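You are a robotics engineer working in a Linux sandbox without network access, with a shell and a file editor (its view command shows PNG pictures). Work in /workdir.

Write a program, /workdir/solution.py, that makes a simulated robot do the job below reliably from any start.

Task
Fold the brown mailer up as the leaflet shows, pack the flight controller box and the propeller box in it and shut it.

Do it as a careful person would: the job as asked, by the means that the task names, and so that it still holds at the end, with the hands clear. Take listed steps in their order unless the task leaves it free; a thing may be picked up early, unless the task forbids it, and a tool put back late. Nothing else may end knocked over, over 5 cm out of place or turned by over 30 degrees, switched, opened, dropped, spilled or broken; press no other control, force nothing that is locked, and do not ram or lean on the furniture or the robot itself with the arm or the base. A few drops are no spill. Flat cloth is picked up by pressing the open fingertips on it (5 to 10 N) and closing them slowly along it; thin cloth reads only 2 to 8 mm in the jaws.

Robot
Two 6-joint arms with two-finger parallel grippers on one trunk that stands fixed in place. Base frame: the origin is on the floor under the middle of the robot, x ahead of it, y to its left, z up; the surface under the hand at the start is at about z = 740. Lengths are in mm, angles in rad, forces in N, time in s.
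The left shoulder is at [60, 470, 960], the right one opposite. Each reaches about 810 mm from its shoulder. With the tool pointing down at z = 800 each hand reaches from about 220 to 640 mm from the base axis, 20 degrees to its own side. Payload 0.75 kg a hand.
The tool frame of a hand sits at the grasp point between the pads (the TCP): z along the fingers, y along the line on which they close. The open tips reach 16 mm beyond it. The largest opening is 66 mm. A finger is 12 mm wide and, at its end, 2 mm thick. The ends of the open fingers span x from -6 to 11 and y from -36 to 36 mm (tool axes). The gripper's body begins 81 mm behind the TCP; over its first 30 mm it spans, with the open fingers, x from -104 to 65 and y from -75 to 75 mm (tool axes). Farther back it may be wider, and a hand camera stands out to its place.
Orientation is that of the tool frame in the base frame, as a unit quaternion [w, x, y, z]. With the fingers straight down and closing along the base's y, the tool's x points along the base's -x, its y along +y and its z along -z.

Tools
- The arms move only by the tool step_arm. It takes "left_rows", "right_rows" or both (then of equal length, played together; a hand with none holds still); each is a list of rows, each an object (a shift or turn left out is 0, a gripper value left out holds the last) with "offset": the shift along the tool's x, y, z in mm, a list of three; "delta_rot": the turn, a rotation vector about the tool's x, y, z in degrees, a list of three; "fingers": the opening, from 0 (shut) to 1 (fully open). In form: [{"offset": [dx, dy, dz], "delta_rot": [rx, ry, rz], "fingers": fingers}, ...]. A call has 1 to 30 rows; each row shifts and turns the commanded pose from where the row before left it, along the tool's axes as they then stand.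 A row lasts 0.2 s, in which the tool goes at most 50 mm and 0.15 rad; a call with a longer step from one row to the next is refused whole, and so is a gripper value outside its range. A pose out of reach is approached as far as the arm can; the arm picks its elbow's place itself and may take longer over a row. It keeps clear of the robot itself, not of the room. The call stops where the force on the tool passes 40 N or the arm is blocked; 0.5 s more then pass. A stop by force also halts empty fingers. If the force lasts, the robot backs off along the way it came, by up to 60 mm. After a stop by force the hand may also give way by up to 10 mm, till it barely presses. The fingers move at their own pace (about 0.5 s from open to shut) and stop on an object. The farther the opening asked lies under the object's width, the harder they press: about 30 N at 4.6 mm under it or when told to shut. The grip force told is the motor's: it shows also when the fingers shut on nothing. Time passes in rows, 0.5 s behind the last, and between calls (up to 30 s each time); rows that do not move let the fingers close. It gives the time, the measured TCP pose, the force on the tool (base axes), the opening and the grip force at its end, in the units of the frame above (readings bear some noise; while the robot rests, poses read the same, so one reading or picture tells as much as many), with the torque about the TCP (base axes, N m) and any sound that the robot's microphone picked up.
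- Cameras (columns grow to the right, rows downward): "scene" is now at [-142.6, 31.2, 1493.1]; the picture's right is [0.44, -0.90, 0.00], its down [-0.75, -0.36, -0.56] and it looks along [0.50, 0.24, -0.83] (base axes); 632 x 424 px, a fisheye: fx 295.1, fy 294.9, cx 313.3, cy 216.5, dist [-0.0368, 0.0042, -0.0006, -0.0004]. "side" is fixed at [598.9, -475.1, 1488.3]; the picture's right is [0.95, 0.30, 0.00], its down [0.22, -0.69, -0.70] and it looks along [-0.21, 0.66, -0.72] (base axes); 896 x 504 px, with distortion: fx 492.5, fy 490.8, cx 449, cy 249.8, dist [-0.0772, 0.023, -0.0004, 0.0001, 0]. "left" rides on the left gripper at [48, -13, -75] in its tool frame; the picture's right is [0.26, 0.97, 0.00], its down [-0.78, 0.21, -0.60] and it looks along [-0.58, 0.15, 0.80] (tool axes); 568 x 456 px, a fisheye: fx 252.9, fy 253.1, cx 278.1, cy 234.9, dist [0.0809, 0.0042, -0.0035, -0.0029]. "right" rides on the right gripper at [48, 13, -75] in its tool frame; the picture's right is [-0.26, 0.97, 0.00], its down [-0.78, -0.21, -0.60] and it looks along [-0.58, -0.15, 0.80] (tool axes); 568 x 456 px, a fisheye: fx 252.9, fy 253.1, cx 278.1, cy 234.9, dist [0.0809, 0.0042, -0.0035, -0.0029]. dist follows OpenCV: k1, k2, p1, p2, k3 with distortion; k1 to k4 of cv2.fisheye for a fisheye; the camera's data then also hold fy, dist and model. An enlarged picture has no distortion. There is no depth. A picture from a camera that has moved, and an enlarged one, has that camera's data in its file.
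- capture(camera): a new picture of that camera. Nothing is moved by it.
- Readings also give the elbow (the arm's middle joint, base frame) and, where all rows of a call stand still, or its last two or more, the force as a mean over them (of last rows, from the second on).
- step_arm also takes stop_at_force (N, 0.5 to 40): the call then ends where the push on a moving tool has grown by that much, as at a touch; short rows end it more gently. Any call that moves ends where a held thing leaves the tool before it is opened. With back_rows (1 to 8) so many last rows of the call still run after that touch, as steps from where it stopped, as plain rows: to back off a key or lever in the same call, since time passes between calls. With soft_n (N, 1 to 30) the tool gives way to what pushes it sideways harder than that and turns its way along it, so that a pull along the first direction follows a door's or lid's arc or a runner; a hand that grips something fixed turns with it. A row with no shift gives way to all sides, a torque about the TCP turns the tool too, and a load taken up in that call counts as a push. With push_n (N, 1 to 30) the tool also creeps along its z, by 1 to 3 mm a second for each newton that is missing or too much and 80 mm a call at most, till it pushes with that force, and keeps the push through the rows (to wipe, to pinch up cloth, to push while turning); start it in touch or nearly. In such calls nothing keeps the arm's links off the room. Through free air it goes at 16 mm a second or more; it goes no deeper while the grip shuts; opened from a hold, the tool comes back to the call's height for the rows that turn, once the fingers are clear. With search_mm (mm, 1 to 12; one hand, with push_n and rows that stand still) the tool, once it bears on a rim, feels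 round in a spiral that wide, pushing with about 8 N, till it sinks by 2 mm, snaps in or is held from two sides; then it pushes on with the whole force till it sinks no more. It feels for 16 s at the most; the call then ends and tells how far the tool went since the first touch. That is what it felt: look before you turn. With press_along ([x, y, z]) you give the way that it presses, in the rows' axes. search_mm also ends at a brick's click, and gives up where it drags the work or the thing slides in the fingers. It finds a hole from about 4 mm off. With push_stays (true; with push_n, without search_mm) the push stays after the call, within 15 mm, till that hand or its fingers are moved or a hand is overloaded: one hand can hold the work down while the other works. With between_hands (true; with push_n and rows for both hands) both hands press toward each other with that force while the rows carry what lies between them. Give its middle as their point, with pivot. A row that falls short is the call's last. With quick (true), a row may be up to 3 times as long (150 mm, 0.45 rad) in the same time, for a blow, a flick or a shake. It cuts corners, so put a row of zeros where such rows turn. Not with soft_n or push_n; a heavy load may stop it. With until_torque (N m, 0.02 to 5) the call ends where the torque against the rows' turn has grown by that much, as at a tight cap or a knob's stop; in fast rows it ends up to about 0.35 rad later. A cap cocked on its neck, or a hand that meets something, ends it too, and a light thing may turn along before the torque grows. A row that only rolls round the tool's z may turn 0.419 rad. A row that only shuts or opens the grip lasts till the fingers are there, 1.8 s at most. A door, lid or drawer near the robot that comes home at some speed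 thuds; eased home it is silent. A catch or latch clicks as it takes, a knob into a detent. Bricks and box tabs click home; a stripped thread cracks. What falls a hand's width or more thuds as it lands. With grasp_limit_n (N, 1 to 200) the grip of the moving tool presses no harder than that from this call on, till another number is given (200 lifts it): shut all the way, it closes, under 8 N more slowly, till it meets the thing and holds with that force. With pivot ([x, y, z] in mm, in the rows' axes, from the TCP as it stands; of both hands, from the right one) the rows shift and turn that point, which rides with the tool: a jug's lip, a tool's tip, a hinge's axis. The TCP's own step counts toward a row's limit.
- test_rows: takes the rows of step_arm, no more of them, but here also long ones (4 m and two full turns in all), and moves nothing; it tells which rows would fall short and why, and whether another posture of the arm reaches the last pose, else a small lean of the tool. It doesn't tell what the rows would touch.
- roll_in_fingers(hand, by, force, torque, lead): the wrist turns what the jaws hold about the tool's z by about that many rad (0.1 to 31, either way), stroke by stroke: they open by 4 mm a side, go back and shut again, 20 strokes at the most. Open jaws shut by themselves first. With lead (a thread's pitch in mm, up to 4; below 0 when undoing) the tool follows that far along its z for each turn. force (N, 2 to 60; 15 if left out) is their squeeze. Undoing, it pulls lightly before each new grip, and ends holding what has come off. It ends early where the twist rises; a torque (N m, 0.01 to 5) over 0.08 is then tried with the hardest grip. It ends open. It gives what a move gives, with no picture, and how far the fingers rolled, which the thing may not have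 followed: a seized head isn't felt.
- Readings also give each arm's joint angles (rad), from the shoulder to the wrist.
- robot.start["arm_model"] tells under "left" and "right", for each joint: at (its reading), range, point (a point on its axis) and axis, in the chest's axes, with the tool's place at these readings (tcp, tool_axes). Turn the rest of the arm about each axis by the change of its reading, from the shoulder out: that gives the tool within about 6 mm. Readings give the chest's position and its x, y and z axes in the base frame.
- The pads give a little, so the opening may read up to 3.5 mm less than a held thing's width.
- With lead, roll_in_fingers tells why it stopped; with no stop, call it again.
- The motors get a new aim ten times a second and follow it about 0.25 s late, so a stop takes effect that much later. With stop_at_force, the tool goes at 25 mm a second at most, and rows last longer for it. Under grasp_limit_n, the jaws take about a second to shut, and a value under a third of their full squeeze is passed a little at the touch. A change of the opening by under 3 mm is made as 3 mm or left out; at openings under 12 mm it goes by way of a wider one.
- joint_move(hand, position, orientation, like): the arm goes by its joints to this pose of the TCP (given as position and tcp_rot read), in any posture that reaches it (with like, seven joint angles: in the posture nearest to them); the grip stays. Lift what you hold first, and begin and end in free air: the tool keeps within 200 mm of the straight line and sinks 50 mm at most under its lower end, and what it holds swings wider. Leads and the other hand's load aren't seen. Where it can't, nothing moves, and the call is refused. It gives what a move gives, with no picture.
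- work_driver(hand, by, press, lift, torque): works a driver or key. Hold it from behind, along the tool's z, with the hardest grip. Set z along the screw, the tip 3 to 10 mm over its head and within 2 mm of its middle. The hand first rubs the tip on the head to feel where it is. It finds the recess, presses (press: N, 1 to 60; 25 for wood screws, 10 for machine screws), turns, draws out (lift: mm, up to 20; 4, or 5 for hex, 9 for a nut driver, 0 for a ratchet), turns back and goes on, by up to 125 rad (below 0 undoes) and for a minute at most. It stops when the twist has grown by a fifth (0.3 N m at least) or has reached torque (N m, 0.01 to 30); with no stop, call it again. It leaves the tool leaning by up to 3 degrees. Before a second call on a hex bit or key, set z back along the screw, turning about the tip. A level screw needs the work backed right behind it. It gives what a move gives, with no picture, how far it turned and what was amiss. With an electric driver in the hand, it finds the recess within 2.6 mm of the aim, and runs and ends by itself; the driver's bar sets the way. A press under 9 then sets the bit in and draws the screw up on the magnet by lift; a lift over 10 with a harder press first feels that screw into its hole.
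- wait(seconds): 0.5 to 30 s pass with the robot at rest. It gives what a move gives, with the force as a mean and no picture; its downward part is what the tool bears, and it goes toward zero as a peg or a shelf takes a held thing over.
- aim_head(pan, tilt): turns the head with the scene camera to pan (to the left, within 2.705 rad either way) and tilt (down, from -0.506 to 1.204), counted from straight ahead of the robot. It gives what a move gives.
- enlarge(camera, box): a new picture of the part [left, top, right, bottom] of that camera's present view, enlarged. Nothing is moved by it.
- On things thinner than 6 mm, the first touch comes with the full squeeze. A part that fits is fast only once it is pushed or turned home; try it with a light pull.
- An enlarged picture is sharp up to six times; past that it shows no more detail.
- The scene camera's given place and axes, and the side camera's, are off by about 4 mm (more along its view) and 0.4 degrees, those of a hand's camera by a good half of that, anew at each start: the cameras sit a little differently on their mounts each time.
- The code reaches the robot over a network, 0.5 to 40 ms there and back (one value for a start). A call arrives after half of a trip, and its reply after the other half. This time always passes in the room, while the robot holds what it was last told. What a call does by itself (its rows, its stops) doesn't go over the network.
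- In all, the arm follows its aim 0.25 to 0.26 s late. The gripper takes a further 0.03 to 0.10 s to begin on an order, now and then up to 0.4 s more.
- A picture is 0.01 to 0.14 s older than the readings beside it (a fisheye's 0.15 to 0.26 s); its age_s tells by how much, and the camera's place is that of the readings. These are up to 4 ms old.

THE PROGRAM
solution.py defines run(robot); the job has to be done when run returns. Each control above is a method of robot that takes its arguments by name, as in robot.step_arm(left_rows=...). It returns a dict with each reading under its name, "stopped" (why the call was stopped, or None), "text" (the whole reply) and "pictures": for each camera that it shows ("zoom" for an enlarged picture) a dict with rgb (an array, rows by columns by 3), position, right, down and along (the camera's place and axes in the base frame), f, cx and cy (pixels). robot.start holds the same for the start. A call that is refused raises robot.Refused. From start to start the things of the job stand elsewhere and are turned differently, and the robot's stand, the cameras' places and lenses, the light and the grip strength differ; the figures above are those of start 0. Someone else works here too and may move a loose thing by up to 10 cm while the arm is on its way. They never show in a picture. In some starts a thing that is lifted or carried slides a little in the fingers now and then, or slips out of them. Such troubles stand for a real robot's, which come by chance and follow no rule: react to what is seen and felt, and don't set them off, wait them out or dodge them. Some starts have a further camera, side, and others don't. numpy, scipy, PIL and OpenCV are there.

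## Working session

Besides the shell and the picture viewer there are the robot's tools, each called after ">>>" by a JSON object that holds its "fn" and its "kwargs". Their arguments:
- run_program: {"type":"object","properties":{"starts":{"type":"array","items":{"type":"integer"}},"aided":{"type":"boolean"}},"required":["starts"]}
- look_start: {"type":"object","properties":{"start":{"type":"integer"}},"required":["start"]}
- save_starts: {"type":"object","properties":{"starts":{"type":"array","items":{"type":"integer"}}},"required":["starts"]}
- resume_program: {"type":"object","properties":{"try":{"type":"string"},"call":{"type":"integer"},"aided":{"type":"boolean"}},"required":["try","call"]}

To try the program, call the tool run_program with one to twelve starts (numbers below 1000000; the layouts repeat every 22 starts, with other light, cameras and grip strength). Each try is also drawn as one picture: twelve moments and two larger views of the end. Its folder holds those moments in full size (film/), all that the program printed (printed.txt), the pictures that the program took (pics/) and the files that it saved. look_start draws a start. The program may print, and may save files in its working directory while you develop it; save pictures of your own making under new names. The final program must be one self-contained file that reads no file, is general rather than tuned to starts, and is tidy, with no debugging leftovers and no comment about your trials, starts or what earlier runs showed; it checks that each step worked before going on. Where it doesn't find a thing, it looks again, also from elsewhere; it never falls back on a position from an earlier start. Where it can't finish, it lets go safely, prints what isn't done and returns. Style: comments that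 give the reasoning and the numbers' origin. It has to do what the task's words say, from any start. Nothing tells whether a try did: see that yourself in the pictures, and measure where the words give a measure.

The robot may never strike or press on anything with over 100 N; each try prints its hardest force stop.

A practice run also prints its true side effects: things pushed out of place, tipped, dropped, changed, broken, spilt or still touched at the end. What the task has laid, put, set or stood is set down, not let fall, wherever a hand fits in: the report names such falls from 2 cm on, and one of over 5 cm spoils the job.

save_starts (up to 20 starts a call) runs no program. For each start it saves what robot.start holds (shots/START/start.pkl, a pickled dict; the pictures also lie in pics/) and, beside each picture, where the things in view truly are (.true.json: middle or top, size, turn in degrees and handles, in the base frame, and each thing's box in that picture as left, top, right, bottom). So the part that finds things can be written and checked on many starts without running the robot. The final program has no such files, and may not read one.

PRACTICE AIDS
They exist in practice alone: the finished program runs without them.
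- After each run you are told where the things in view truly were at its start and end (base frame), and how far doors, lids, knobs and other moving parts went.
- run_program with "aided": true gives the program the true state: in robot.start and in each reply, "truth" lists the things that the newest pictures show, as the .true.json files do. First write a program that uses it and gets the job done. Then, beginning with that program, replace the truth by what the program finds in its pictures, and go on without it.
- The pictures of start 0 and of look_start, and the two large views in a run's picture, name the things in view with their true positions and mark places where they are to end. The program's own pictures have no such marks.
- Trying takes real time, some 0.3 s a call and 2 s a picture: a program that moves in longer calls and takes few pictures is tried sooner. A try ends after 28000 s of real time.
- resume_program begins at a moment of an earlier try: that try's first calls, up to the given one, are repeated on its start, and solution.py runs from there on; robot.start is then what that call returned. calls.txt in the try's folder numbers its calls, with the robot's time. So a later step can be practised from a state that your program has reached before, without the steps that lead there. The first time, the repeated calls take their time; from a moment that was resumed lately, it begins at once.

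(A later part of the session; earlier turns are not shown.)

```bash
cd /workdir && ls src dev bak && wc -l src/* && cat src/f_fold.py
```

```text
bak:
final_a.py
src_0055
src_0150
src_0220
src_0300
src_0400
src_0410
src_0450
src_0600
src_2345
src_run054

dev:
b.sh
body_lim.pkl
cal.pkl
cam.py
dry.py
e1.py
e2.py
e3.py
e4.py
feas.py
final.sh
flat.py
geo0.py
grip.py
h.py
id1.py
id2.py
id3.py
id4.py
id5.py
id6.py
id7.py
l.sh
lay.py
lays.py
lib.py
lib2.py
mk.sh
mont.py
ov.py
p1.py
p10.py
p11.py
p12.py
p13.py
p14.py
p15.py
p2.py
p20.py
p3.py
p4.py
p5.py
p6.py
p7.py
p8.py
p9.py
plan.py
poses.txt
prim.py
q1.py
q2.py
q3.py
q4.py
q5.py
q6.py
q7.py
r.sh
rollstat.py
rv.py
sim.py
sub.py
t0.py
t1.py
t10.py
t11.py
t12.py
t13.py
t14.py
t15.py
t16.py
t17.py
t18.py
t19.py
t2.py
t20.py
t21.py
t22.py
t23.py
t24.py
t25.py
t26.py
t27.py
t28.py
t29.py
t3.py
t30.py
t4.py
t5.py
t6.py
t7.py
t8.py
t9.py
ts.py
v.sh
v1.py
v2.py
v3.py
v4.py
vt.py
x1.py
x2.py
x3.py

src:
_head.txt
a_geom.py
b_arm.py
c_card.py
d_eyes.py
d_find.py
e_work.py
f_fold.py
f_pack.py
g_lid.py
z_run.py
    7 src/_head.txt
   71 src/a_geom.py
  230 src/b_arm.py
   95 src/c_card.py
  336 src/d_eyes.py
   66 src/d_find.py
  238 src/e_work.py
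  296 src/f_fold.py
  206 src/f_pack.py
  177 src/g_lid.py
   27 src/z_run.py
 1749 total


PRYING = (0, 11, -90)                       # the lean keeps the inner finger off the card
CREASE_MOMENT = 0.95                        # N mm per mm of length that a crease takes while it is folded
SPATULA = (0, 60, -90)                      # low enough for the lower finger to slip under a pried panel

# The left hand folds the front and the back wall, in stances that go by the wall's angle. The right one holds
# the blank: its stance, its opening, its way in and the spot where it presses. One fingertip keeps the blank
# from turning only if it stands roughly in line with the push.
Wall = namedtuple("Wall", "name end stances holding span way_in spot")
# The lid goes on from the back wall, so there the hand turns along and keeps it between its fingers.
BACK = Wall("back", 1, {0: SPATULA, 25: (3, 71, -68), 60: (9, 77, -28), 100: (33, 63, 28), 130: (55, 49, 50), 165: (60, 47, 51)},
            (-72, 39, 42), 0, [(170, -20, 80), (50, -15, 45)], (20, -20))
FRONT = Wall("front", -1, {0: SPATULA, 30: (-12, 64, -125), 60: (-22, 58, -158), 125: (-25, 56, -160), 160: (-26, 51, -161)},
             (-86, 20, 94), 56, [(170, 5, 100), (45, 5, 90)], (44, 40))


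class Folder(Worker):
    """The folding steps. A crease springs back by four tenths of the angle that it was bent to, so
    walls and ears are folded nearly flat for a few seconds and then stand square by themselves."""

    def __init__(self, hands, eyes):
        super().__init__(hands, eyes)
        self.pried = Counter()

    def pry(self, arm, crease, reach, degrees):
        """Raise a flat panel, which ends `reach` mm beyond its crease. No finger gets under
        it, so the outer fingertip stands on the table, pushes against the panel's edge and takes it along by
        friction. Too light a foot climbs the edge, too heavy a one sticks to the table: attempts differ."""
        down, push = ((3, 7), (5, 9), (2, 6), (7, 11))[self.pried[arm, reach] % 4]
        self.pried[arm, reach] += 1

        def pose(radius, angle, force, lift=0.0):
            return self.at(arm, crease + radius * (X * cos(angle) + Z * sin(angle)) + lift * Z, PRYING, 50, force, -1)

        self.go(arm, [pose(reach + 8, 0, 0 * Z, 40), pose(reach + 8, 0, 0 * Z, 11)], 16, free=True)
        self.go(arm, [pose(reach + 8, 0, -4 * Z)], 4)
        crease = vec(crease[0], crease[1], self.tip(arm, -1)[2])
        self.go(arm, [pose(reach + 8, 0, -down * Z - 2 * X), pose(reach, 0, -down * Z - push * X)], 3)
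        trace("edge", crease[2], self.tip(arm, -1) - reach * X - crease)
        radius = self.tip(arm, -1)[0] - crease[0]
        self.go(arm, [pose(radius, a, Z - np.interp(degrees - a, (-6, 12), (0, 5)) * (X * cos(a) + Z * sin(a)))
                      for a in (0, 3, *np.linspace(8, degrees, 8))], 7)
        self.go(arm, [pose(reach + 22, a, 0 * Z) for a in (degrees - 5, 25)], 16, free=True)

    def behind(self, wall, angle, x, radius, load=0):
        """The left hand's lower finger behind the wall. Past 134 degrees the ears' roots bear on the base."""
        along, inward = vec(0, wall.end * cos(angle), sin(angle)), vec(0, -wall.end * sin(angle), cos(angle))
        place = vec(x, wall.end * WALL_Y, 0) + radius * along + np.interp(angle, (0, 45), (2, -2)) * inward
        gap = OPEN if wall is BACK else np.interp(angle, (100, 130), (OPEN, 30))
        force = CREASE_MOMENT * 180 / radius * inward - np.interp(angle, (125, 158), (0, 13)) * Z
        return self.at(self.left, place, blend(angle, wall.stances), gap, load * force, finger=-1)

    def swing(self, wall, start, stop, x, radius, loads):
        count = int(abs(stop - start) / 9) + 2
        self.go(self.left, [self.behind(wall, angle, x, radius, load) for angle, load
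                            in zip(np.linspace(start, stop, count), np.linspace(*loads, count))], 12)

    def hold_blank(self, wall, spot):
        """The right hand comes in, or steps over from where it holds, and presses on this spot."""
        arm, (azimuth, lean, spin) = self.right, wall.holding
        stance = azimuth, lean - arm.crowding(self.at(arm, (*spot, 0), wall.holding)) / 2.8, spin    # 2.8 mm a degree
        if arm.force.any():
            self.go(arm, [self.at(arm, (*place, 16), stance, wall.span) for place in (self.tip(arm)[:2], spot)], 16, free=True)
        else:
            self.come(arm, stance, wall.span, *wall.way_in, (*spot, 13))
        self.hold(arm, *spot, stance, wall.span)

    def leave_blank(self, wall):
        self.leave(self.left)
        self.leave(self.right, (*self.tip(self.right)[:2], 13), *wall.way_in[::-1])

    def pry_handle(self, handle, crease, reach):
        """A finger would wedge under the wall itself. So a small panel on it is pried up as a handle."""
        self.come(self.left, PRYING, 50)
        for _ in range(5):
            if self.mailer.angles[handle] <= 10:
                self.pry(self.left, crease, reach, 50)
                self.go(self.left, [self.at(self.left, (180, crease[1], 40), PRYING, 50, finger=-1)], 20, free=True)
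                self.eyes.look({handle: 15})
        if self.mailer.angles[handle] <= 10:
            raise Snag(f"the {handle} does not come off the table")

    def slip_under(self, *places):
        poses = [self.at(self.left, place, SPATULA, OPEN, finger=-1) for place in places]
        self.go(self.left, poses[:1], 20, free=True)
        self.go(self.left, poses[1:], 8)

    def lift_back_wall(self):
        """Lift the lid by its wing until it is upright, after which the back wall stays ajar."""
        self.hold_blank(BACK, (70, 145))
        self.pry_handle("left wing", vec(WING_X, 176, 0), WING_END - WING_X)
        self.hold_blank(BACK, vec(*BACK.spot) + (0, 14 + self.short))
        self.slip_under((160, 180, 14), (145, 180, 5), (108, 180, 5), (92, 180, 7), (74, 180, 13))
        check("in")
        self.swing(BACK, 8, 96, 74, 123, (1, 1))
        check("96")
        self.swing(BACK, 85, 40, 78, 123, (0.5, 0))
        self.go(self.left, [self.behind(BACK, 36, 175, 123)], 16, free=True)
        self.leave_blank(BACK)

    def lift_front_wall(self):
        """Lift the front wall by its ear and get the finger behind it. Returns the finger's angle there."""
        self.hold_blank(FRONT, (38, 2))
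        self.pry_handle("left front ear", vec(EAR_X, -76, 0), EAR_END - EAR_X)
        self.slip_under((160, -100, 14), (150, -100, 5), (125, -104, 5), (100, -107, 6), (76, -108, 7))
        self.swing(FRONT, 10, 80, 79, 53, (1, 1))
        check("75")
        self.swing(FRONT, 70, 20, 82, 53, (0.5, 0))
        # The pried ear would dig into the card beside the base like a pawl, so it is bent back flat.
        self.go(self.left, [self.behind(FRONT, *spot) for spot in ((15, 170, 53), (80, 170, 42), (80, 130, 42))], 16, free=True)
        self.go(self.left, [self.behind(FRONT, angle, 130, 38, -0.4) for angle in (60, 45, 30, 15, 6, 6)], 8)
        self.go(self.left, [self.behind(FRONT, *spot) for spot in ((35, 140, 40), (35, 170, 45), (8, 170, 53))], 16, free=True)
        self.go(self.left, [self.behind(FRONT, 8, 110, 53), self.behind(FRONT, 12, 66, 53)], 10, free=True)
        self.hold_blank(FRONT, FRONT.spot)
        return 12

    def fold_wall(self, wall, radius):
        """Fold the wall over, with the finger this far from its crease, and hold it while the crease settles."""
        ajar = min(self.mailer.angles[wall.name] - 12, 58)
        if ajar < 10:
            ajar = self.lift_front_wall()
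        else:
            self.hold_blank(wall, wall.spot)
            self.come(self.left, blend(ajar, wall.stances), OPEN)
            self.go(self.left, [self.behind(wall, ajar, x, radius) for x in (185, 66)], 16, free=True)
        check("behind")
        self.swing(wall, ajar + 8, 110, 66, radius, (0.6, 1))
        check("110")
        self.swing(wall, 115, 158, 66, radius, (1, 1))
        self.hands.wait(20 if wall is BACK else 10)
        check("158")
        self.swing(wall, 150, 75, 66, radius, (0.7, 0))
        self.go(self.left, [self.behind(wall, 70, 190, radius)])
        self.leave_blank(wall)

    def raise_walls(self):
        self.persist("lifting the back wall", self.lift_back_wall, {"back": 42, "lid": 2, "left wing": 20},
                     lambda angles: angles["back"] > 22)
        D.stage("lift")
        self.ahead = min(22, self.right.crowding(self.at(self.right, (*BACK.spot, 0), BACK.holding, frame=HOME)))
        trace("ahead", self.ahead)
        # The lid's weight pulls the back wall outward. Under 85 degrees its ears would keep the side walls from locking.
        for radius in (57, 59, 61):
            if 22 < self.mailer.angles["back"] < 86:
                self.attempt("raising the back wall", lambda: self.fold_wall(BACK, radius), {"back": 88, "lid": -20, "left wing": 20})
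        if self.mailer.angles["back"] < 75:
            raise Trouble("the back wall does not stay up")
        self.ahead = 0.0
        D.stage("back")
        self.persist("raising the front wall", lambda: self.fold_wall(FRONT, 53),
                     {"front": 88, "left front ear": -12, "right front ear": -20}, lambda angles: angles["front"] > 78)

    def fold_ear(self, arm, wall):
        """Shut fingers come in low from the side and take the ear round until it nearly meets its wall."""
        end = 1 if wall == "back" else -1
        stances = {"back": {20: (8, 56, -22), 95: (-3, 51, -19), 170: (-20, 55, -33)},
                   "front": {-45: (3, 56, -35), 20: (-8, 56, -35), 95: (0, 51, -25), 170: (21, 55, -19)}}[wall]
        height = 22                         # low down, where the wall gives least
        root = vec(EAR_X, end * (WALL_Y + height / np.tan(np.radians(max(60, self.mailer.angles[wall])))), height)

        def pose(angle, radius=42, load=0, lift=0):
            along, inward = vec(cos(angle), -end * sin(angle), 0), vec(-sin(angle), -end * cos(angle), 0)
            place = root + radius * along + np.interp(angle, (90, 150), (-4, 0)) * inward + lift * Z
            return self.at(arm, place, blend(angle, stances), 0, load * CREASE_MOMENT * 58 / radius * inward)

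        start = -60 if wall == "back" else -45      # folding the wall over has bent its ears back by up to 45 and 25 degrees
        self.go(arm, [pose(10, 72, lift=20), pose(-25, 72, lift=14), pose(start, 66, lift=8), pose(start, lift=6)], 20, free=True)
        self.go(arm, [pose(angle, load=1) for angle in np.linspace(start + 15, 170, 21)], 10)
        self.hands.wait(1)
        self.go(arm, [pose(angle) for angle in (150, 130, 110, 90, 70)] + [pose(40, 60), pose(25, 72, lift=20)], 14)

    def fold_ears_on(self, arm):
        holder, beside = self.hands.other(arm), ON_SIDE_PANEL
        self.come(holder, beside, 0, (180, 0, 35), (140, 0, 13))
        self.hold(holder, 140, 0, beside, newtons=20)
        self.come(arm, (8, 56, -22), 0, (190, 50, 50))
        for wall in ("back", "front"):
            if self.mailer.angles[f"{arm.name} {wall} ear"] < 78:
                self.fold_ear(arm, wall)
        self.leave(arm)
        if arm is self.left:
            self.stand_walls(arm)
        self.leave(holder, (143, 0, 15), (180, 0, 35))

    def fold_ears(self):
        for arm in (self.right, self.left):
            ears = {f"{arm.name} {wall} ear": 92 for wall in ("back", "front")}
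            self.persist(f"folding the {arm.name} ears in", lambda: self.fold_ears_on(arm),
                         {"front": 86, "back": 86} | ears, lambda angles: all(angles[ear] >= 78 for ear in ears))
        for _ in range(2):
            if min(self.mailer.angles["front"], self.mailer.angles["back"]) < 82:
                self.attempt("standing the walls up", lambda: self.fold_ears_on(self.left), {"front": 86, "back": 86})

    def stand_walls(self, arm):
        """A worked crease stays anywhere within 17 degrees, and folding the ears has pushed the walls to
        the outer end of that range. There the ears would stand in the way of the side walls' tops."""
        stance, lid = (18, 56, -20), self.mailer.angles["lid"]

        def behind_lid(back, x=76):
            place = vec(x, WALL_Y + 3, 0) + HEIGHT * vec(0, cos(back), sin(back)) + 50 * vec(0, cos(back + lid), sin(back + lid))
            return self.at(arm, place, stance)

        self.come(arm, stance, 0)
        self.go(arm, [behind_lid(58, 170), behind_lid(58)], 20, free=True)
        self.go(arm, [behind_lid(back) for back in (70, 82, 92, 92)], 10)
        check("stand")
        self.go(arm, [behind_lid(78), behind_lid(70, 170)], 10)
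        self.leave(arm)
        self.come(arm, PRYING, 0, (110, -92, 90))
        self.go(arm, [self.at(arm, (60, y, z), PRYING) for y, z in ((-92, 80), (-92, 48), (-59, 48), (-59, 48), (-72, 48), (-75, 90))], 10)
        self.leave(arm, (150, -60, 110))

    def roll_side(self, arm):
        """Raise the outer wall, roll the inner one over the ears and pinch the two together."""
        holder, holding = self.hands.other(arm), (0, 8, 55)
        stances = {65: (8, 50, -90), 110: (8, 45, -90), 150: (3, 35, -90), 180: (-25, 21, -90), 210: (-66, 21, -89),
                   240: (-82, 22, -88), 270: ASTRIDE_WALL}
        clicks = self.hands.clicks
        self.come(holder, holding, 0, (170, -15, 100), (40, -15, 90), (40, -10, 13))
        self.hold(holder, 40, -10, holding, newtons=17)

        def pose(angle, finger, radius=42, load=1):
            """A fingertip behind the inner wall, which has turned by this angle in all."""
            outer, stance = np.clip(angle - 35, 0, 90), blend(angle, stances)
            place = vec(SIDE_X, 0, CARD / 2)
            for length, toward in ((HEIGHT, outer), (INNER_X - TOP_X, (outer + angle) / 2), (radius, angle), (2, angle - 90)):
                place += length * vec(cos(toward), 0, sin(toward))
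            lever = radius + np.interp(angle, (190, 220), (INNER_X - TOP_X, 0))
            force = load * (1.2 if outer < 90 else CREASE_MOMENT * 108 / lever) * vec(-sin(angle), 0, cos(angle))
            behind_wall = (place[0] - SIDE_X - np.interp(angle, (170, 200), (16, 3))) / attitude(*stance)[0, 1]
            return self.at(arm, place, stance, OPEN if angle < 130 else min(OPEN, behind_wall), force, finger)

        def bent():
            return self.mailer.angles[arm.name + " inner"] + self.mailer.angles[arm.name + " top"]

        # The wall's top has two creases, and the first to give goes on giving. A finger that starts close to
        # them and slides away from them loads the outer one more, which has to be folded first.
        radii = {70: (28,), 115: (16,), 190: (31,), 232: (51,), 265: (35,)}
        self.come(arm, PRYING, 50)
        if self.mailer.angles[arm.name + " outer"] < 18:
            for _ in range(5):
                self.pry(arm, vec((TOP_X + INNER_X) / 2, 0, 0), INNER_END - (TOP_X + INNER_X) / 2, 62)
                self.go(arm, [self.at(arm, (265, 0, 45), PRYING, 50, finger=-1)], 20, free=True)
                self.eyes.look({arm.name + " inner": 15})
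                if bent() > 8:
                    break
            # The outer finger slips under the pried wall and lifts the whole side. It comes down only
            # just beyond the wall's edge, since other things lie close by.
            self.go(arm, [pose(22, -1, 84, 0), pose(14, -1, 76, 0)], 20, free=True)
            self.go(arm, [pose(8, -1, 70, 0), pose(8, -1, 52, 0)] + [pose(angle, -1) for angle in range(16, 127, 10)], 9)
            check("126")
            self.go(arm, [pose(angle, -1, 42, 0) for angle in (105, 85, 65, 48)] + [pose(40, -1, 95, 0)], 16)
        if bent() > 70:
            # A rolled wall has sprung open again. The outer finger stands it up, and the hand turns about that finger.
            self.go(arm, [self.at(arm, (x, 0, z), SPATULA, OPEN, finger=-1) for x, z in ((235, 100), (175, 32))], 20, free=True)
            self.go(arm, [self.at(arm, (x, 0, z), SPATULA, OPEN, finger=-1) for x, z in ((120, 31), (104, 36), (94, 44))]
                    + [self.at(arm, (95, 0, 44), (-8, 40, -90), 40, finger=-1)], 9)
            self.go(arm, [pose(angle, 1, radius) for angle, radius in ((220, 33), (226, 42), (232, 51))], 5)
        else:
            # Now the inner finger rolls it, while the outer one keeps the outer wall from springing back.
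            self.go(arm, [self.at(arm, (x, 0, z), stances[65], OPEN, finger=1) for x, z in ((235, 130), (235, 80), (200, 78))], 20, free=True)
            self.go(arm, [pose(angle, 1, *blend(angle, radii)) for angle in range(70, 191, 10)], 9)
            check("190")
            self.go(arm, [pose(angle, 1, *blend(angle, radii)) for angle in range(197, 233, 7)], 5)
        check("232")
        self.go(arm, [pose(angle, 1, *blend(angle, radii)) for angle in range(235, 266, 5)], 3)
        check("265")

        def pinch(height, gap, push=0):
            return self.at(arm, (EAR_X, 0, height), stances[270], gap, -push * Z)

        for push in (14, 20, 26):
            self.hands.move({arm: [pinch(33, 0)] * 5}, grasp_limit_n=30)
            self.hands.move({arm: [pinch(33, 0), pinch(28, 0, push - 2), pinch(16, 0, push)]}, 3, grasp_limit_n=push / 2 + 2)
            check("down")
            self.hands.move({arm: [pinch(20, 0), pinch(20, 24), pinch(20, 24)]}, grasp_limit_n=30)
            if self.hands.clicks >= clicks + 2:
                break
            self.go(arm, [pinch(33, 18)], 8)
        self.leave(arm, (EAR_X, -10, 90), (150, -20, 110))
        self.leave(holder, (40, -10, 15), (40, -15, 90), (170, -15, 100))
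        if self.hands.clicks == clicks:
            raise Snag("the tabs did not click")
        self.locked.append(arm)
        self.eyes.fix({f"{arm.name} {part}": angle for part, angle in
                       (("top", 81), ("inner", 99), ("front ear", 90), ("back ear", 90))})
        return {arm.name + " outer": 90}

    def roll_sides(self):
        for arm in self.arms:
            outer, top, inner = (f"{arm.name} {part}" for part in ("outer", "top", "inner"))
            self.persist(f"locking the {arm.name} side wall", lambda: self.roll_side(arm),
                         {outer: 45, inner: 50, top: 40}, lambda angles: arm in self.locked and angles[outer] > 80)
            self.eyes.fix({outer: 90, "front": 89.5, "back": 89.5})
            D.stage("roll_" + arm.name)
```

```bash
cd /workdir && cat src/g_lid.py src/z_run.py
```

```text
HINGE, LID = vec(0, WALL_Y, HEIGHT + CARD / 2), FLAP_Y - LID_Y      # the lid's crease on the tray, and its length
ALOFT = (235, 40, 200)                      # here a level hand can turn without sweeping the table
IN_TRAY, INTO_TRAY = (-84, 19, 92), ((170, -50, 100), (30, -50, 90), (30, -34, 66))


def slope(degrees):
    """The direction of a panel that is tipped forward from the upright by this angle."""
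    return vec(0, -sin(degrees), cos(degrees))


class Closer(Packer):
    """Folds the lid's flap and wings and tucks them in."""

    def come_aloft(self, arm, path):
        """Raise the hand beside the mailer, turn it there and bring it in along the path."""
        self.go(arm, [self.at(arm, ALOFT, self.stance_now(arm), self.hands.gap(arm)),
                      Pose(self.at(arm, ALOFT, (0, 0, 0)).place, path[0].axes, path[0].gap), *path], 28, free=True)

    @property
    def lid(self):
        """How far the lid is tipped forward from the upright."""
        return self.mailer.angles["lid"] + self.mailer.angles["back"] - 90

    def hold_tray(self, arm):
        """Press on the box on this side. The hand comes in along the front wall, clear of the folded flap."""
        x = self.boxes[arm].berth[0]
        self.come(arm, IN_TRAY, 0, *INTO_TRAY, (x, -8, 31))
        self.hold(arm, x, -8, IN_TRAY, newtons=15, level=CARD + 18)

    def free_tray(self, arm):
        self.leave(arm, self.tip(arm) + 2 * Z, self.tip(arm) + 10 * Z, *INTO_TRAY[::-1])

    def fold_flap(self, arm):
        """Pinch the flap from the side and twist it over. The hand points a little toward the lid, so that
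        its body passes the wing, which is still flat."""
        lid, start = self.lid, self.mailer.angles["flap"]

        def pose(flap, gap=0, back=0):
            along = slope(lid + flap)
            z, y = -cos(20) * X - sin(20) * along, -slope(lid + flap + 90)
            place = HINGE + LID * slope(lid) + 42 * along + 55 * X - back * z
            return self.at(arm, place, np.array([np.cross(y, z), y, z]).T, gap)

        self.come_aloft(arm, [pose(start, 44, back) for back in (150, 50)])
        self.go(arm, [pose(start, 44)], 12, free=True)
        self.hands.move({arm: [pose(start)] * 6}, grasp_limit_n=30)
        check("pinched")
        self.go(arm, [pose(flap) for flap in np.linspace(start, 135, 15)], 10)
        check("135")
        self.hands.wait(8)
        self.go(arm, [pose(flap) for flap in np.linspace(135, 70, 7)], 10)
        self.go(arm, [pose(70, 36)] * 4 + [pose(70, 36, back) for back in (50, 150)], 16, free=True)
        check("flap")

    def fold_wing(self, arm):
        """The front finger takes the wing round, and the other goes behind the lid, so that the two can
        squeeze the wing flat. The push makes the lid nod, so the finger goes in short steps and follows it."""
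        wing, start = arm.name + " wing", self.lid
        slant = np.interp(start, (-30, 0), (-2, 15))    # the farther back the lid leans, the less reach is to spare

        def root(lid):
            return HINGE + 58 * slope(lid) + WING_X * X

        def pose(lid, angle, radius=None, gap=None, load=0):
            radius, ahead = radius or np.interp(angle, (35, 65, 95, 135), (45, 37, 38, 34)), slope(lid + 90)
            along, inward = cos(angle) * X + sin(angle) * ahead, cos(angle) * ahead - sin(angle) * X
            axes = about(X, start) @ attitude(np.interp(angle, (20, 110), (slant, 0)), 68, 0)
            gap = max(30, radius * sin(angle) + np.interp(angle, (90, 130), (14, 6))) if gap is None else gap
            force = load * CREASE_MOMENT * 100 / radius * inward
            return self.at(arm, root(lid) + radius * along - 3 * inward, axes, gap, force, finger=1)

        angle = np.clip(self.mailer.angles[wing], 0, 80)
        self.come_aloft(arm, [pose(start, -8, 105), pose(start, -19, 70), pose(start, -25, 46)])
        self.go(arm, [pose(start, a) for a in np.linspace(-15, angle - 5, 4)], 10)
        for _ in range(12):
            self.go(arm, [pose(self.lid + np.interp(a, (35, 70), (2, -3)), a, load=1) for a in angle + vec(0, 10, 20)], 8)
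            self.eyes.look({"lid": self.mailer.angles["lid"] + 2, wing: angle + 15}, within=16)
            finger = self.tip(arm, 1) - root(self.lid)
            angle = np.degrees(np.arctan2(finger @ slope(self.lid + 90), finger[0])) + 4
            trace("wing", self.lid, angle, np.linalg.norm(finger))
            if angle > 85:
                break
        check("w90")
        lid = max(start, self.lid - 7)      # from here on the push turns against the lid, which comes back
        self.go(arm, [pose(np.interp(a, (100, 130), (self.lid, lid)), a, load=a < 120) for a in range(100, 141, 10)], 8)
        check("w140")
        self.hands.move({arm: [pose(lid, 155, gap=20)] + [pose(lid, 172, gap=0)] * 6}, 6, grasp_limit_n=12)
        self.hands.wait(2)
        way_out = [(150, 34), (150, 34), (130, 34), (110, 34), (90, 34), (70, 34), (35, 70), (20, 120)]
        self.go(arm, [pose(lid, *spot) for spot in way_out], 12, free=True)
        check("wing")

    def fold_lid_parts_on(self, arm):
        holder = self.hands.other(arm)
        self.hold_tray(holder)
        if self.mailer.angles["flap"] < 50:
            self.fold_flap(arm)
            self.eyes.look({"lid": -17, "flap": 65})
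        if self.mailer.angles[arm.name + " wing"] < 86:
            self.fold_wing(arm)
        self.leave(arm)
        self.free_tray(holder)

    def fold_lid_parts(self):
        for arm in self.arms:
            wing = arm.name + " wing"
            self.persist(f"folding the flap and the {wing}", lambda: self.fold_lid_parts_on(arm),
                         {"lid": -15, "flap": 65, wing: 95}, lambda angles: angles["flap"] >= 50 and angles[wing] >= 86)

    def tuck(self):
        """The left hand straddles the crease between lid and flap, so that its opening sets the flap's angle,
        and carries the lid round until the flap is inside the front wall. The right hand presses it home."""
        arm, helper, start = self.left, self.right, self.lid

        def pose(lid, flap, wider=0, back=0, down=0, x=30, off=0):
            apex = lid + flap / 2 + 90
            axes = about(X, apex - 180) @ attitude(0, np.interp(lid, (-32, -10, 55), (68, 48, 3)), 0)
            place = HINGE + LID * slope(lid) + (33 * sin(flap / 2) - off) * slope(apex) + x * X - back * axes[:, 2]
            return self.at(arm, place, axes, min(OPEN, 66 * cos(flap / 2) + CARD + wider), -down * slope(lid))

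        def on_lid(lid, lift=0, push=0, x=55):
            place = HINGE + 75 * slope(lid) - (CARD / 2 + lift) * slope(lid + 90) + x * X
            return self.at(helper, place, (12, 50, 0), 0, push * slope(lid + 90))

        flap = self.mailer.angles["flap"]
        self.come(helper, (12, 50, 0), 0)
        if start < 62:
            # The fingers close in square to the crease. Along it, their rubber would drag the tray with it.
            off = next((off for off in (18, 11) if arm.reaches(pose(start, flap, x=39, off=off), 0.02)), 4)
            self.come_aloft(arm, [pose(start, flap, 20, x=x, off=off) for x in (132, 39)])
            self.go(arm, [pose(start, flap, 20, off=4)], 8, free=True)
            check("over")
            self.go(arm, [pose(start, a) for a in np.linspace(flap, 115, 6)] + [pose(start, 115, down=2)], 5)
            self.go(arm, [pose(a, 115, down=np.interp(a, (10, 40), (3, 0))) for a in np.linspace(start, max(start, 45), 10)], 7)
            check("45")
            self.go(arm, [pose(a, 118) for a in np.linspace(max(start, 45), 72, 6)], 5)
            check("70")
        lid = max(start, 68)
        self.go(helper, [on_lid(lid, 45, x=120), on_lid(lid, 16)], 16, free=True)
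        self.go(helper, [on_lid(max(start, 70), push=3)], 4)
        if start < 62:
            self.go(arm, [pose(72, 118, 12)] * 4 + [pose(72, 118, 12, back) for back in (20, 50, 130)], 10, free=True)
            self.leave(arm)
        check("opened")
        self.go(helper, [on_lid(80, push=4), on_lid(90, push=8)], 4)
        self.hands.wait(10)                 # the crease settles
        self.go(helper, [on_lid(90, lift) for lift in (0, 10, 60)], 8, free=True)
        self.leave(helper)
        self.hands.wait(5)                  # a lid that the flap does not hold would rise in this time

    def measure_lid(self):
        """From above, a lid that leans back seems up to 9 degrees more upright, and a shut one looks much like
        one that stands ajar. So a hand's camera looks along the crease. Returns whether it saw the lid."""
        self.come(self.right, (0, 72, 0), OPEN, (235, 0, 100))
        self.hands.wait(0.6)
        view, angles = self.eyes.hand_view(self.right), self.mailer.angles
        keep(view.picture["rgb"])
        D.save("side", view)
        flap_slope, angles["flap"] = angles["lid"] + angles["flap"], 75     # that slope shows well from above
        seen, share = self.eyes.refine(self.mailer, view, {"lid": np.arange(-42, 91, 3), "flap": np.arange(54, 91, 3)})
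        trace("side view", share, seen.angles["lid"], seen.angles["flap"], "head", angles["lid"], flap_slope)
        angles["lid"] = min(90, (seen.angles if share > 0.35 else angles)["lid"])
        angles["flap"] = np.clip(flap_slope - angles["lid"], 62, 80)
        return share > 0.35

    def shut(self):
        self.align()
        self.measure_lid()
        check("before", side=True)
        for _ in range(3):
            self.attempt("shutting the lid", self.tuck, {"lid": 90, "flap": 88})
            if self.measure_lid() and self.lid > 85:
                check("end", side=True)
                return
        raise Trouble("the lid does not stay shut")


def run(robot):
    hands = Hands(robot)
    worker = Closer(hands, Eyes(hands))
    steps = {
        "find the mailer": worker.survey,
        "slide it into reach": worker.make_room,
        "raise the back and the front wall": worker.raise_walls,
        "fold the ears in": worker.fold_ears,
        "lock the side walls": worker.roll_sides,
        "pack the two boxes": worker.pack_both,
        "fold the flap and the wings": worker.fold_lid_parts,
        "shut the lid": worker.shut,
    }
    for done, step in enumerate(steps.values()):
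        try:
            step()
        except Trouble as trouble:
            print(f"Stopped, because {trouble}. Not done: {'; '.join(list(steps)[done:])}.")
            break
    else:
        print("The mailer is folded, packed and shut.")
    try:
        worker.draw_back()
    except Snag as snag:
        print(f"The hands are not all the way back: {snag}")
```

```bash
cd /workdir && cat src/_head.txt src/a_geom.py src/b_arm.py src/c_card.py
```

```text
"""Folds a flat roll-end mailer, packs two boxes in it and shuts it.

The steps are the leaflet's: back and front wall up, ears in, side walls rolled over until their tabs
click, the boxes in, flap and wings folded, lid tucked. One hand folds while the other holds the card.
A model of the blank is fitted to the pictures after every step, and a step that has not worked is
taken again.
"""
import re
from collections import Counter, namedtuple

import numpy as np
import cv2
from scipy.ndimage import gaussian_filter, map_coordinates
from scipy.spatial.transform import Rotation

# ---------------------------------------------------------------------------------------------
# Small geometry helpers. Lengths are in mm; angles that describe the card or a hand's attitude
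# are in degrees, joint angles in rad.
# ---------------------------------------------------------------------------------------------
X, Y, Z = np.eye(3)
TABLE = 740.0


class Trouble(Exception):
    """A step did not work and cannot be put right."""


class Snag(Trouble):
    """A step did not work this time. The hands draw back, and it is tried again."""


def vec(*numbers):
    return np.array(numbers, float)


def unit(v):
    return v / np.linalg.norm(v)


def cos(degrees):
    return np.cos(np.radians(degrees))


def sin(degrees):
    return np.sin(np.radians(degrees))


def wrap(degrees):
    return (degrees + 180) % 360 - 180


def blend(at, table):
    """Linear interpolation in a table that maps numbers to tuples."""
    return tuple(np.interp(at, list(table), column) for column in zip(*table.values()))


def turn(rotvec):
    """Rotation matrix of a rotation vector in rad (Rodrigues)."""
    x, y, z = rotvec
    a = np.sqrt(x * x + y * y + z * z) + 1e-12
    k = np.array([[0, -z, y], [z, 0, -x], [-y, x, 0]]) / a
    return np.eye(3) + np.sin(a) * k + (1 - np.cos(a)) * k @ k


def about(axis, degrees):
    return turn(axis * np.radians(degrees))


def rotvec_of(matrix):
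    return Rotation.from_matrix(matrix).as_rotvec()


def attitude(azimuth, lean, spin):
    """Tool axes for a hand whose body leans by `lean` from the vertical toward `azimuth`.
    Before it leans, its fingers point down and its camera lies toward `spin`."""
    upright = about(Z, spin) @ np.diag([1.0, -1.0, -1.0])
    return about(vec(-sin(azimuth), cos(azimuth), 0), lean) @ upright


# ---------------------------------------------------------------------------------------------
# The arms. All poses are those of the point midway between the fingertips.
# ---------------------------------------------------------------------------------------------
TIP = 16.0                                  # fingertips beyond the TCP
OPEN = 66.0                                 # largest opening
UPPER_ARM, FOREARM, HAND = vec(60, 0, 300), 300.0, 200.0 + TIP   # from robot.start["arm_model"]
# Joints: waist, shoulder, elbow, forearm roll, wrist pitch, wrist spin. The elbow and the wrist
# pitch are kept bent one way, which makes the inverse kinematics unique.
JOINT_RANGE = np.array([[-3.0, 3.0], [-1.8, 1.205], [0.3, 3.08], [-3.0, 3.0], [0.12, 2.17], [-3.02, 3.02]])
# The joints are springs with friction, and they sag. These figures (N m/rad; mrad; mrad per N m
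# of gravity torque) come from comparing commanded with read joint angles.
STIFFNESS = vec(58, 330, 180, 40, 110, 10)
DRAG, DRAG_UNDER_LOAD = vec(4.5, 0.3, 5.4, 2, 1.7, 3.8), vec(0, 1.4, 0.5, 0, 0, 0)
SAG = vec(0, 1.6, 1.7, 0, 5.8, 0)
WRIST_X = 226                               # the robot stops a wrist short of its trunk at about x = 218


class Pose:
    """A waypoint: fingertip place, tool axes, opening (None keeps it) and the force to exert."""

    def __init__(self, place, axes, gap=None, force=(0, 0, 0)):
        self.place, self.axes, self.gap = np.array(place, float), axes, gap
        self.force = np.array(force, float)


class Arm:
    """Kinematics of one arm, its calibration, and what it has last been told."""

    def __init__(self, name, reading):
        self.name, self.side = name, (1 if name == "right" else -1)
        self.shoulder = vec(60, -470 * self.side, 960)
        self.zero = np.zeros(6)             # true joint angles less the read ones
        self.restart(reading)

    def chain(self, q):
        """Fingertip place, tool axes, Jacobian and gravity torques at the joint angles q."""
        waist = turn(Z * self.side * q[0])
        upper = waist @ turn(Y * q[1])
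        elbow = self.shoulder + upper @ UPPER_ARM
        fore = upper @ turn(Y * q[2]) @ turn(Z * self.side * q[3])
        wrist = elbow + FOREARM * fore[:, 2]
        axes = fore @ turn(Y * q[4]) @ turn(Z * self.side * q[5])
        tip = wrist + HAND * axes[:, 2]
        spins = np.array([self.side * Z, waist[:, 1], waist[:, 1],
                          self.side * fore[:, 2], fore[:, 1], self.side * axes[:, 2]])
        pivots = np.array([self.shoulder, self.shoulder, elbow, wrist, wrist, wrist])
        jacobian = np.hstack([np.cross(spins, tip - pivots), spins]).T
        lifts = np.cross(spins, Z)
        torque = np.zeros(6)
        for joints, place, weight in ((2, elbow, 4), (3, wrist, 8), (6, wrist + 100 * axes[:, 2], 9)):
            torque[:joints] += weight * np.sum(lifts * (place - pivots), axis=1)[:joints] / 1000
        return tip, axes, jacobian, torque

    def solve(self, place, axes):
        """Joint angles that give this pose, or None if it is too far off."""
        d = place - HAND * axes[:, 2] - self.shoulder
        upper, crook = np.linalg.norm(UPPER_ARM), np.arctan2(UPPER_ARM[0], UPPER_ARM[2])
        c = (d @ d - upper ** 2 - FOREARM ** 2) / (2 * upper * FOREARM)
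        if abs(c) > 1:
            return None
        bend, waist = np.arccos(c), np.arctan2(d[1], d[0])
        shoulder = (np.arctan2(np.hypot(d[0], d[1]), d[2]) - crook
                    - np.arctan2(FOREARM * np.sin(bend), upper + FOREARM * c))
        m = (turn(Z * waist) @ turn(Y * (shoulder + bend + crook))).T @ axes
        return vec(self.side * waist, shoulder, bend + crook, self.side * np.arctan2(m[1, 2], m[0, 2]),
                   np.arccos(np.clip(m[2, 2], -1, 1)), self.side * np.arctan2(m[2, 1], -m[2, 0]))

    def joints_for(self, place, axes, margin=0.0):
        """Joint readings that put the hand truly at this pose, or None if it is out of reach."""
        q = self.solve(place, axes)
        if q is None:
            return None
        q = q - self.zero
        inside = np.all(q > JOINT_RANGE[:, 0] + margin) and np.all(q < JOINT_RANGE[:, 1] - margin)
        return q if inside else None

    def reaches(self, pose, margin=0.0):
        return self.joints_for(pose.place, pose.axes, margin) is not None

    def crowding(self, pose):
        """By how much the wrist is too near the trunk at this pose. The robot judges that by its readings."""
        q = self.joints_for(pose.place, pose.axes)
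        tip, axes = self.chain(q)[:2] if q is not None else (pose.place, pose.axes)
        return max(0.0, WRIST_X - (tip - HAND * axes[:, 2])[0])

    def read_pose(self, reading):
        w, x, y, z = reading[self.name + "_tcp_rot"]
        axes = Rotation.from_quat([x, y, z, w]).as_matrix()
        return np.array(reading[self.name + "_position"]) + TIP * axes[:, 2], axes

    def read_joints(self, reading):
        """The joint angles, refined by the pose reading, which is given with more digits."""
        q = np.delete(reading[self.name + "_joint angles"], 2)
        place, axes = self.read_pose(reading)
        tip, tool, jacobian, _ = self.chain(q)
        miss = np.r_[place - tip, 200 * rotvec_of(axes @ tool.T)]
        jacobian = jacobian * vec(1, 1, 1, 200, 200, 200)[:, None]
        return q + np.linalg.solve(jacobian.T @ jacobian + 400 * np.eye(6), jacobian.T @ miss)

    def true_pose(self, q):
        return self.chain(q + self.zero)[:2]

    def restart(self, reading):
        """Take the hand's present pose as the one that it was told to go to."""
        self.q, self.play, self.force = self.read_joints(reading), np.zeros(6), np.zeros(3)
        self.command = self.read_pose(reading)

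    def aim(self):
        """The pose to command so that the soft joints come to rest at self.q and push with self.force."""
        _, _, jacobian, torque = self.chain(self.q)
        lead = (DRAG + DRAG_UNDER_LOAD * np.abs(torque)) * self.play - SAG * torque
        lead = lead + jacobian[:3].T @ self.force / STIFFNESS
        return self.chain(self.q + lead / 1000)[:2]

    def row_to(self, q, force, gap):
        """The row of step_arm that takes the hand on to the joint angles q."""
        # A joint's friction turns round as soon as it is driven 2 mrad the other way.
        drive = q - self.q + self.chain(q)[2][:3].T @ (force - self.force) / STIFFNESS / 1000
        self.q, self.force, self.play = q, force, np.clip(self.play + drive / 0.002, -1, 1)
        (from_place, from_axes), (place, axes) = self.command, self.aim()
        self.command = place, axes
        shift = place - TIP * axes[:, 2] - from_place + TIP * from_axes[:, 2]
        row = {"offset": (from_axes.T @ shift).tolist(),
               "delta_rot": np.degrees(rotvec_of(from_axes.T @ axes)).tolist()}
        if gap is not None:
            row["fingers"] = float(np.clip(gap / OPEN, 0, 1))
        return row

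    def trim(self, reading):
        """In free air, what the hand is off its aim is an error in our record of the command."""
        place, axes = self.read_pose(reading)
        want_place, want_axes = self.chain(self.q)[:2]
        slip = axes @ want_axes.T
        self.command = place + slip @ (self.command[0] - want_place), slip @ self.command[1]
        self.q = self.read_joints(reading)

    def way_to(self, pose, shares):
        """Joint angles along a straight line to the pose. In a large turn the tool's attitude follows
        the joints, so that none of them is wound past its stop."""
        start, start_axes = self.true_pose(self.q)
        end = self.joints_for(pose.place, pose.axes)
        swing = rotvec_of(pose.axes @ start_axes.T)
        way = []
        for share in shares if end is not None else ():
            between = self.q + share * (end - self.q)
            by_joints = np.abs(end - self.q)[3:].max() > 0.8
            axes = self.true_pose(between)[1] if by_joints else turn(share * swing) @ start_axes
            q = self.joints_for(start + share * (pose.place - start), axes)
            way.append(q if q is not None else between)
        if not way:
            raise Snag(f"the {self.name} hand cannot reach {np.round(pose.place)}")
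        return way


class Hands:
    """Moves both arms along waypoints that are given in the base frame."""

    def __init__(self, robot):
        self.robot, self.reading, self.clicks = robot, robot.start, 0
        self.left, self.right = Arm("left", robot.start), Arm("right", robot.start)

    def other(self, arm):
        return self.left if arm is self.right else self.right

    def where(self, arm):
        """The true pose of the hand, from the last reading."""
        return arm.true_pose(arm.read_joints(self.reading))

    def gap(self, arm):
        return self.reading[arm.name + "_finger_gap"]

    def grip(self, arm):
        return self.reading[arm.name + "_finger_force"]

    def wait(self, seconds):
        self.reading = self.robot.wait(seconds=seconds)

    def move(self, paths, step=32.0, trim=(), again=3, **options):
        """paths maps arms to lists of waypoints, which the arms pass in step with each other; step is
        the travel per row (0.2 s). The arms in trim end in free air."""
        for arm, path in paths.items():     # nothing is to move unless all of it can be done
            for pose in path:
                arm.way_to(pose, [1])
        rows, heading_for = {arm: [] for arm in paths}, []
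        for k in range(max(map(len, paths.values()))):
            goals = {arm: path[min(k, len(path) - 1)] for arm, path in paths.items()}
            count = max(self.rows_needed(arm, goal, step) for arm, goal in goals.items())
            shares = np.arange(1, count + 1) / count
            heading_for += [k] * count
            for arm, goal in goals.items():
                before = arm.force
                for share, q in zip(shares, arm.way_to(goal, shares)):
                    rows[arm].append(arm.row_to(q, before + share * (goal.force - before), goal.gap))
        for first in range(0, len(heading_for), 30):    # a call takes 30 rows
            part = {arm.name + "_rows": rows[arm][first:first + 30] for arm in rows}
            try:
                self.reading = self.robot.step_arm(**part, **options)
            except self.robot.Refused as refusal:
                self.reading = self.reading | {"stopped": str(refusal), "text": ""}
            self.clicks += sum(line.count("click") for line in re.findall(r"heard:.*", self.reading["text"]))
            why = self.reading["stopped"]
            if why:
                # After a stop, both arms are told to stay where they are, so a holding hand goes slack.
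                holding = {arm: [Pose(*arm.true_pose(arm.q), force=arm.force)]
                           for arm in (self.left, self.right) if arm not in paths and arm.force.any()}
                self.left.restart(self.reading)
                self.right.restart(self.reading)
                if "left the tool" not in why or not again:
                    raise Snag(why)
                # Card that merely passes between the fingers is taken for a thing that was let slip.
                if holding:
                    self.move(holding)
                k = heading_for[min(first + int(re.search(r"row (\d+)", why)[1]), len(heading_for)) - 1]
                rest = {arm: path[min(k, len(path) - 1):] for arm, path in paths.items()}
                return self.move(rest, step, trim, again - 1, **options)
        for arm in trim:
            arm.trim(self.reading)

    @staticmethod
    def rows_needed(arm, goal, step):
        """Rows of at most `step` mm, 0.11 rad and 5 N leave room for the lead within a row's limits.
        No joint turns more than 0.2 rad in a row, so that the robot keeps the posture that we reckon with."""
        way = [arm.q] + arm.way_to(goal, np.arange(1, 9) / 8)
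        poses = [arm.chain(q)[:2] for q in way]
        need = max(np.linalg.norm(goal.force - arm.force) / 5, 8 * np.abs(np.diff(way, axis=0)).max() / 0.2)
        for (p0, r0), (p1, r1) in zip(poses, poses[1:]):
            need = max(need, 8 * np.linalg.norm(p1 - p0) / step, 8 * np.linalg.norm(rotvec_of(r1 @ r0.T)) / 0.11)
        return max(1, int(np.ceil(need - 0.05)))


# ---------------------------------------------------------------------------------------------
# The mailer. Its frame has the origin on the table under the middle of the base, x to the right,
# y toward the lid and z up. The outlines were measured in enlarged pictures of the flat blank.
# ---------------------------------------------------------------------------------------------
CARD = 2.8                                  # thickness; the creases lie in its middle
WALL_Y, EAR_X, SIDE_X, WING_X = 56.5, 90.0, 93.3, 82.3     # creases on the flat blank
LID_Y, FLAP_Y, TOP_X, INNER_X = 119.4, 229.0, 156.4, 163.1
EAR_END, INNER_END, WING_END, FLAP_END = 142.5, 224.0, 136.0, 286.0
HEIGHT = LID_Y - WALL_Y


class Panel:
    """A flat piece of the blank: the panel that it hangs on, its crease and its outline."""

    def __init__(self, parent, crease_at, outward, outline):
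        self.parent, self.pivot = parent, vec(*crease_at, CARD / 2)
        self.axis = np.cross(vec(*outward, 0), Z)       # a positive turn folds it up and inward
        self.outline = np.array(outline, float)


def blank():
    def mirrored(half):
        return half + [(-x, y) for x, y in reversed(half)]

    panels = {
        "base": Panel(None, (0, 0), (0, 0), mirrored([(SIDE_X, -WALL_Y), (SIDE_X, WALL_Y)])),
        "front": Panel("base", (0, -WALL_Y), (0, -1), mirrored(
            [(3, -109.9), (7, -112.4), (10, -LID_Y), (EAR_X, -LID_Y), (EAR_X, -WALL_Y)])),
        "back": Panel("base", (0, WALL_Y), (0, 1), mirrored([(EAR_X, WALL_Y), (EAR_X, LID_Y)])),
        "lid": Panel("back", (0, LID_Y), (0, 1), mirrored([(WING_X, LID_Y), (WING_X, FLAP_Y)])),
        "flap": Panel("lid", (0, FLAP_Y), (0, 1), mirrored(
            [(77.5, FLAP_Y), (77.5, 262), (75.7, 271), (70.5, 279), (62.7, 284), (53.5, FLAP_END)])),
    }
    ear = [(EAR_X, 59.8), (138.5, 59.8), (EAR_END, 64), (EAR_END, 101.7), (117, 115.8), (EAR_X, 117.5)]
    inner = [(INNER_X, 54), (INNER_END, 51.2), (INNER_END, 40), (227.3, 38), (227.3, 20), (INNER_END, 18.5)]
    wing = [(WING_X, 122.5), (92, 124), (102, 129.5), (115, 141), (127, 155), (WING_END, 168.5),
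            (WING_END, 203.5), (WING_X, 222.5)]
    for side, s in (("left", -1), ("right", 1)):
        def add(name, parent, x, outline):
            panels[f"{side} {name}"] = Panel(parent, (s * x, 0), (s, 0), [(s * u, v) for u, v in outline])

        add("front ear", "front", EAR_X, [(x, -y) for x, y in ear])
        add("back ear", "back", EAR_X, ear)
        add("outer", "base", SIDE_X, [(SIDE_X, -58), (TOP_X, -58), (TOP_X, 58), (SIDE_X, 58)])
        add("top", side + " outer", TOP_X, [(TOP_X, -54.2), (INNER_X, -54.2), (INNER_X, 54.2), (TOP_X, 54.2)])
        add("inner", side + " top", INNER_X, inner + [(x, -y) for x, y in reversed(inner)])
        add("wing", "lid", WING_X, wing)
    return panels


PANELS = blank()
CREASES = [name for name in PANELS if name != "base"]


def carried_by(name):
    return [name] + [far for child in CREASES if PANELS[child].parent == name for far in carried_by(child)]


CARRIED = {name: carried_by(name) for name in CREASES}      # the panels that turn with each crease


class Mailer:
    """Where the mailer lies and how far each crease is folded."""

    def __init__(self, x, y, heading, angles=None):
        self.origin, self.heading = vec(x, y, TABLE), heading   # heading: where its x axis points
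        self.angles = dict.fromkeys(CREASES, 0.0) | (angles or {})

    @property
    def axes(self):
        return about(Z, self.heading)

    def local(self, place):
        return self.axes.T @ (place - self.origin)

    def pose(self, place, axes, gap=None, force=(0, 0, 0)):
        """A waypoint that is given in the mailer's frame."""
        frame = self.axes
        return Pose(self.origin + frame @ place, frame @ axes, gap, frame @ np.array(force, float))

    def panel_frames(self):
        """For each panel the rotation and shift that take it from the flat blank to the base frame."""
        frames = {"base": (self.axes, self.origin)}
        for name in CREASES:
            panel = PANELS[name]
            rotation, shift = frames[panel.parent]
            fold = about(panel.axis, self.angles[name])
            frames[name] = rotation @ fold, shift + rotation @ (panel.pivot - fold @ panel.pivot)
        return frames

    def corners(self):
        """Each panel's outline in the base frame."""
        return {name: np.c_[PANELS[name].outline, np.full(len(PANELS[name].outline), CARD / 2)] @ rotation.T + shift
                for name, (rotation, shift) in self.panel_frames().items()}
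```

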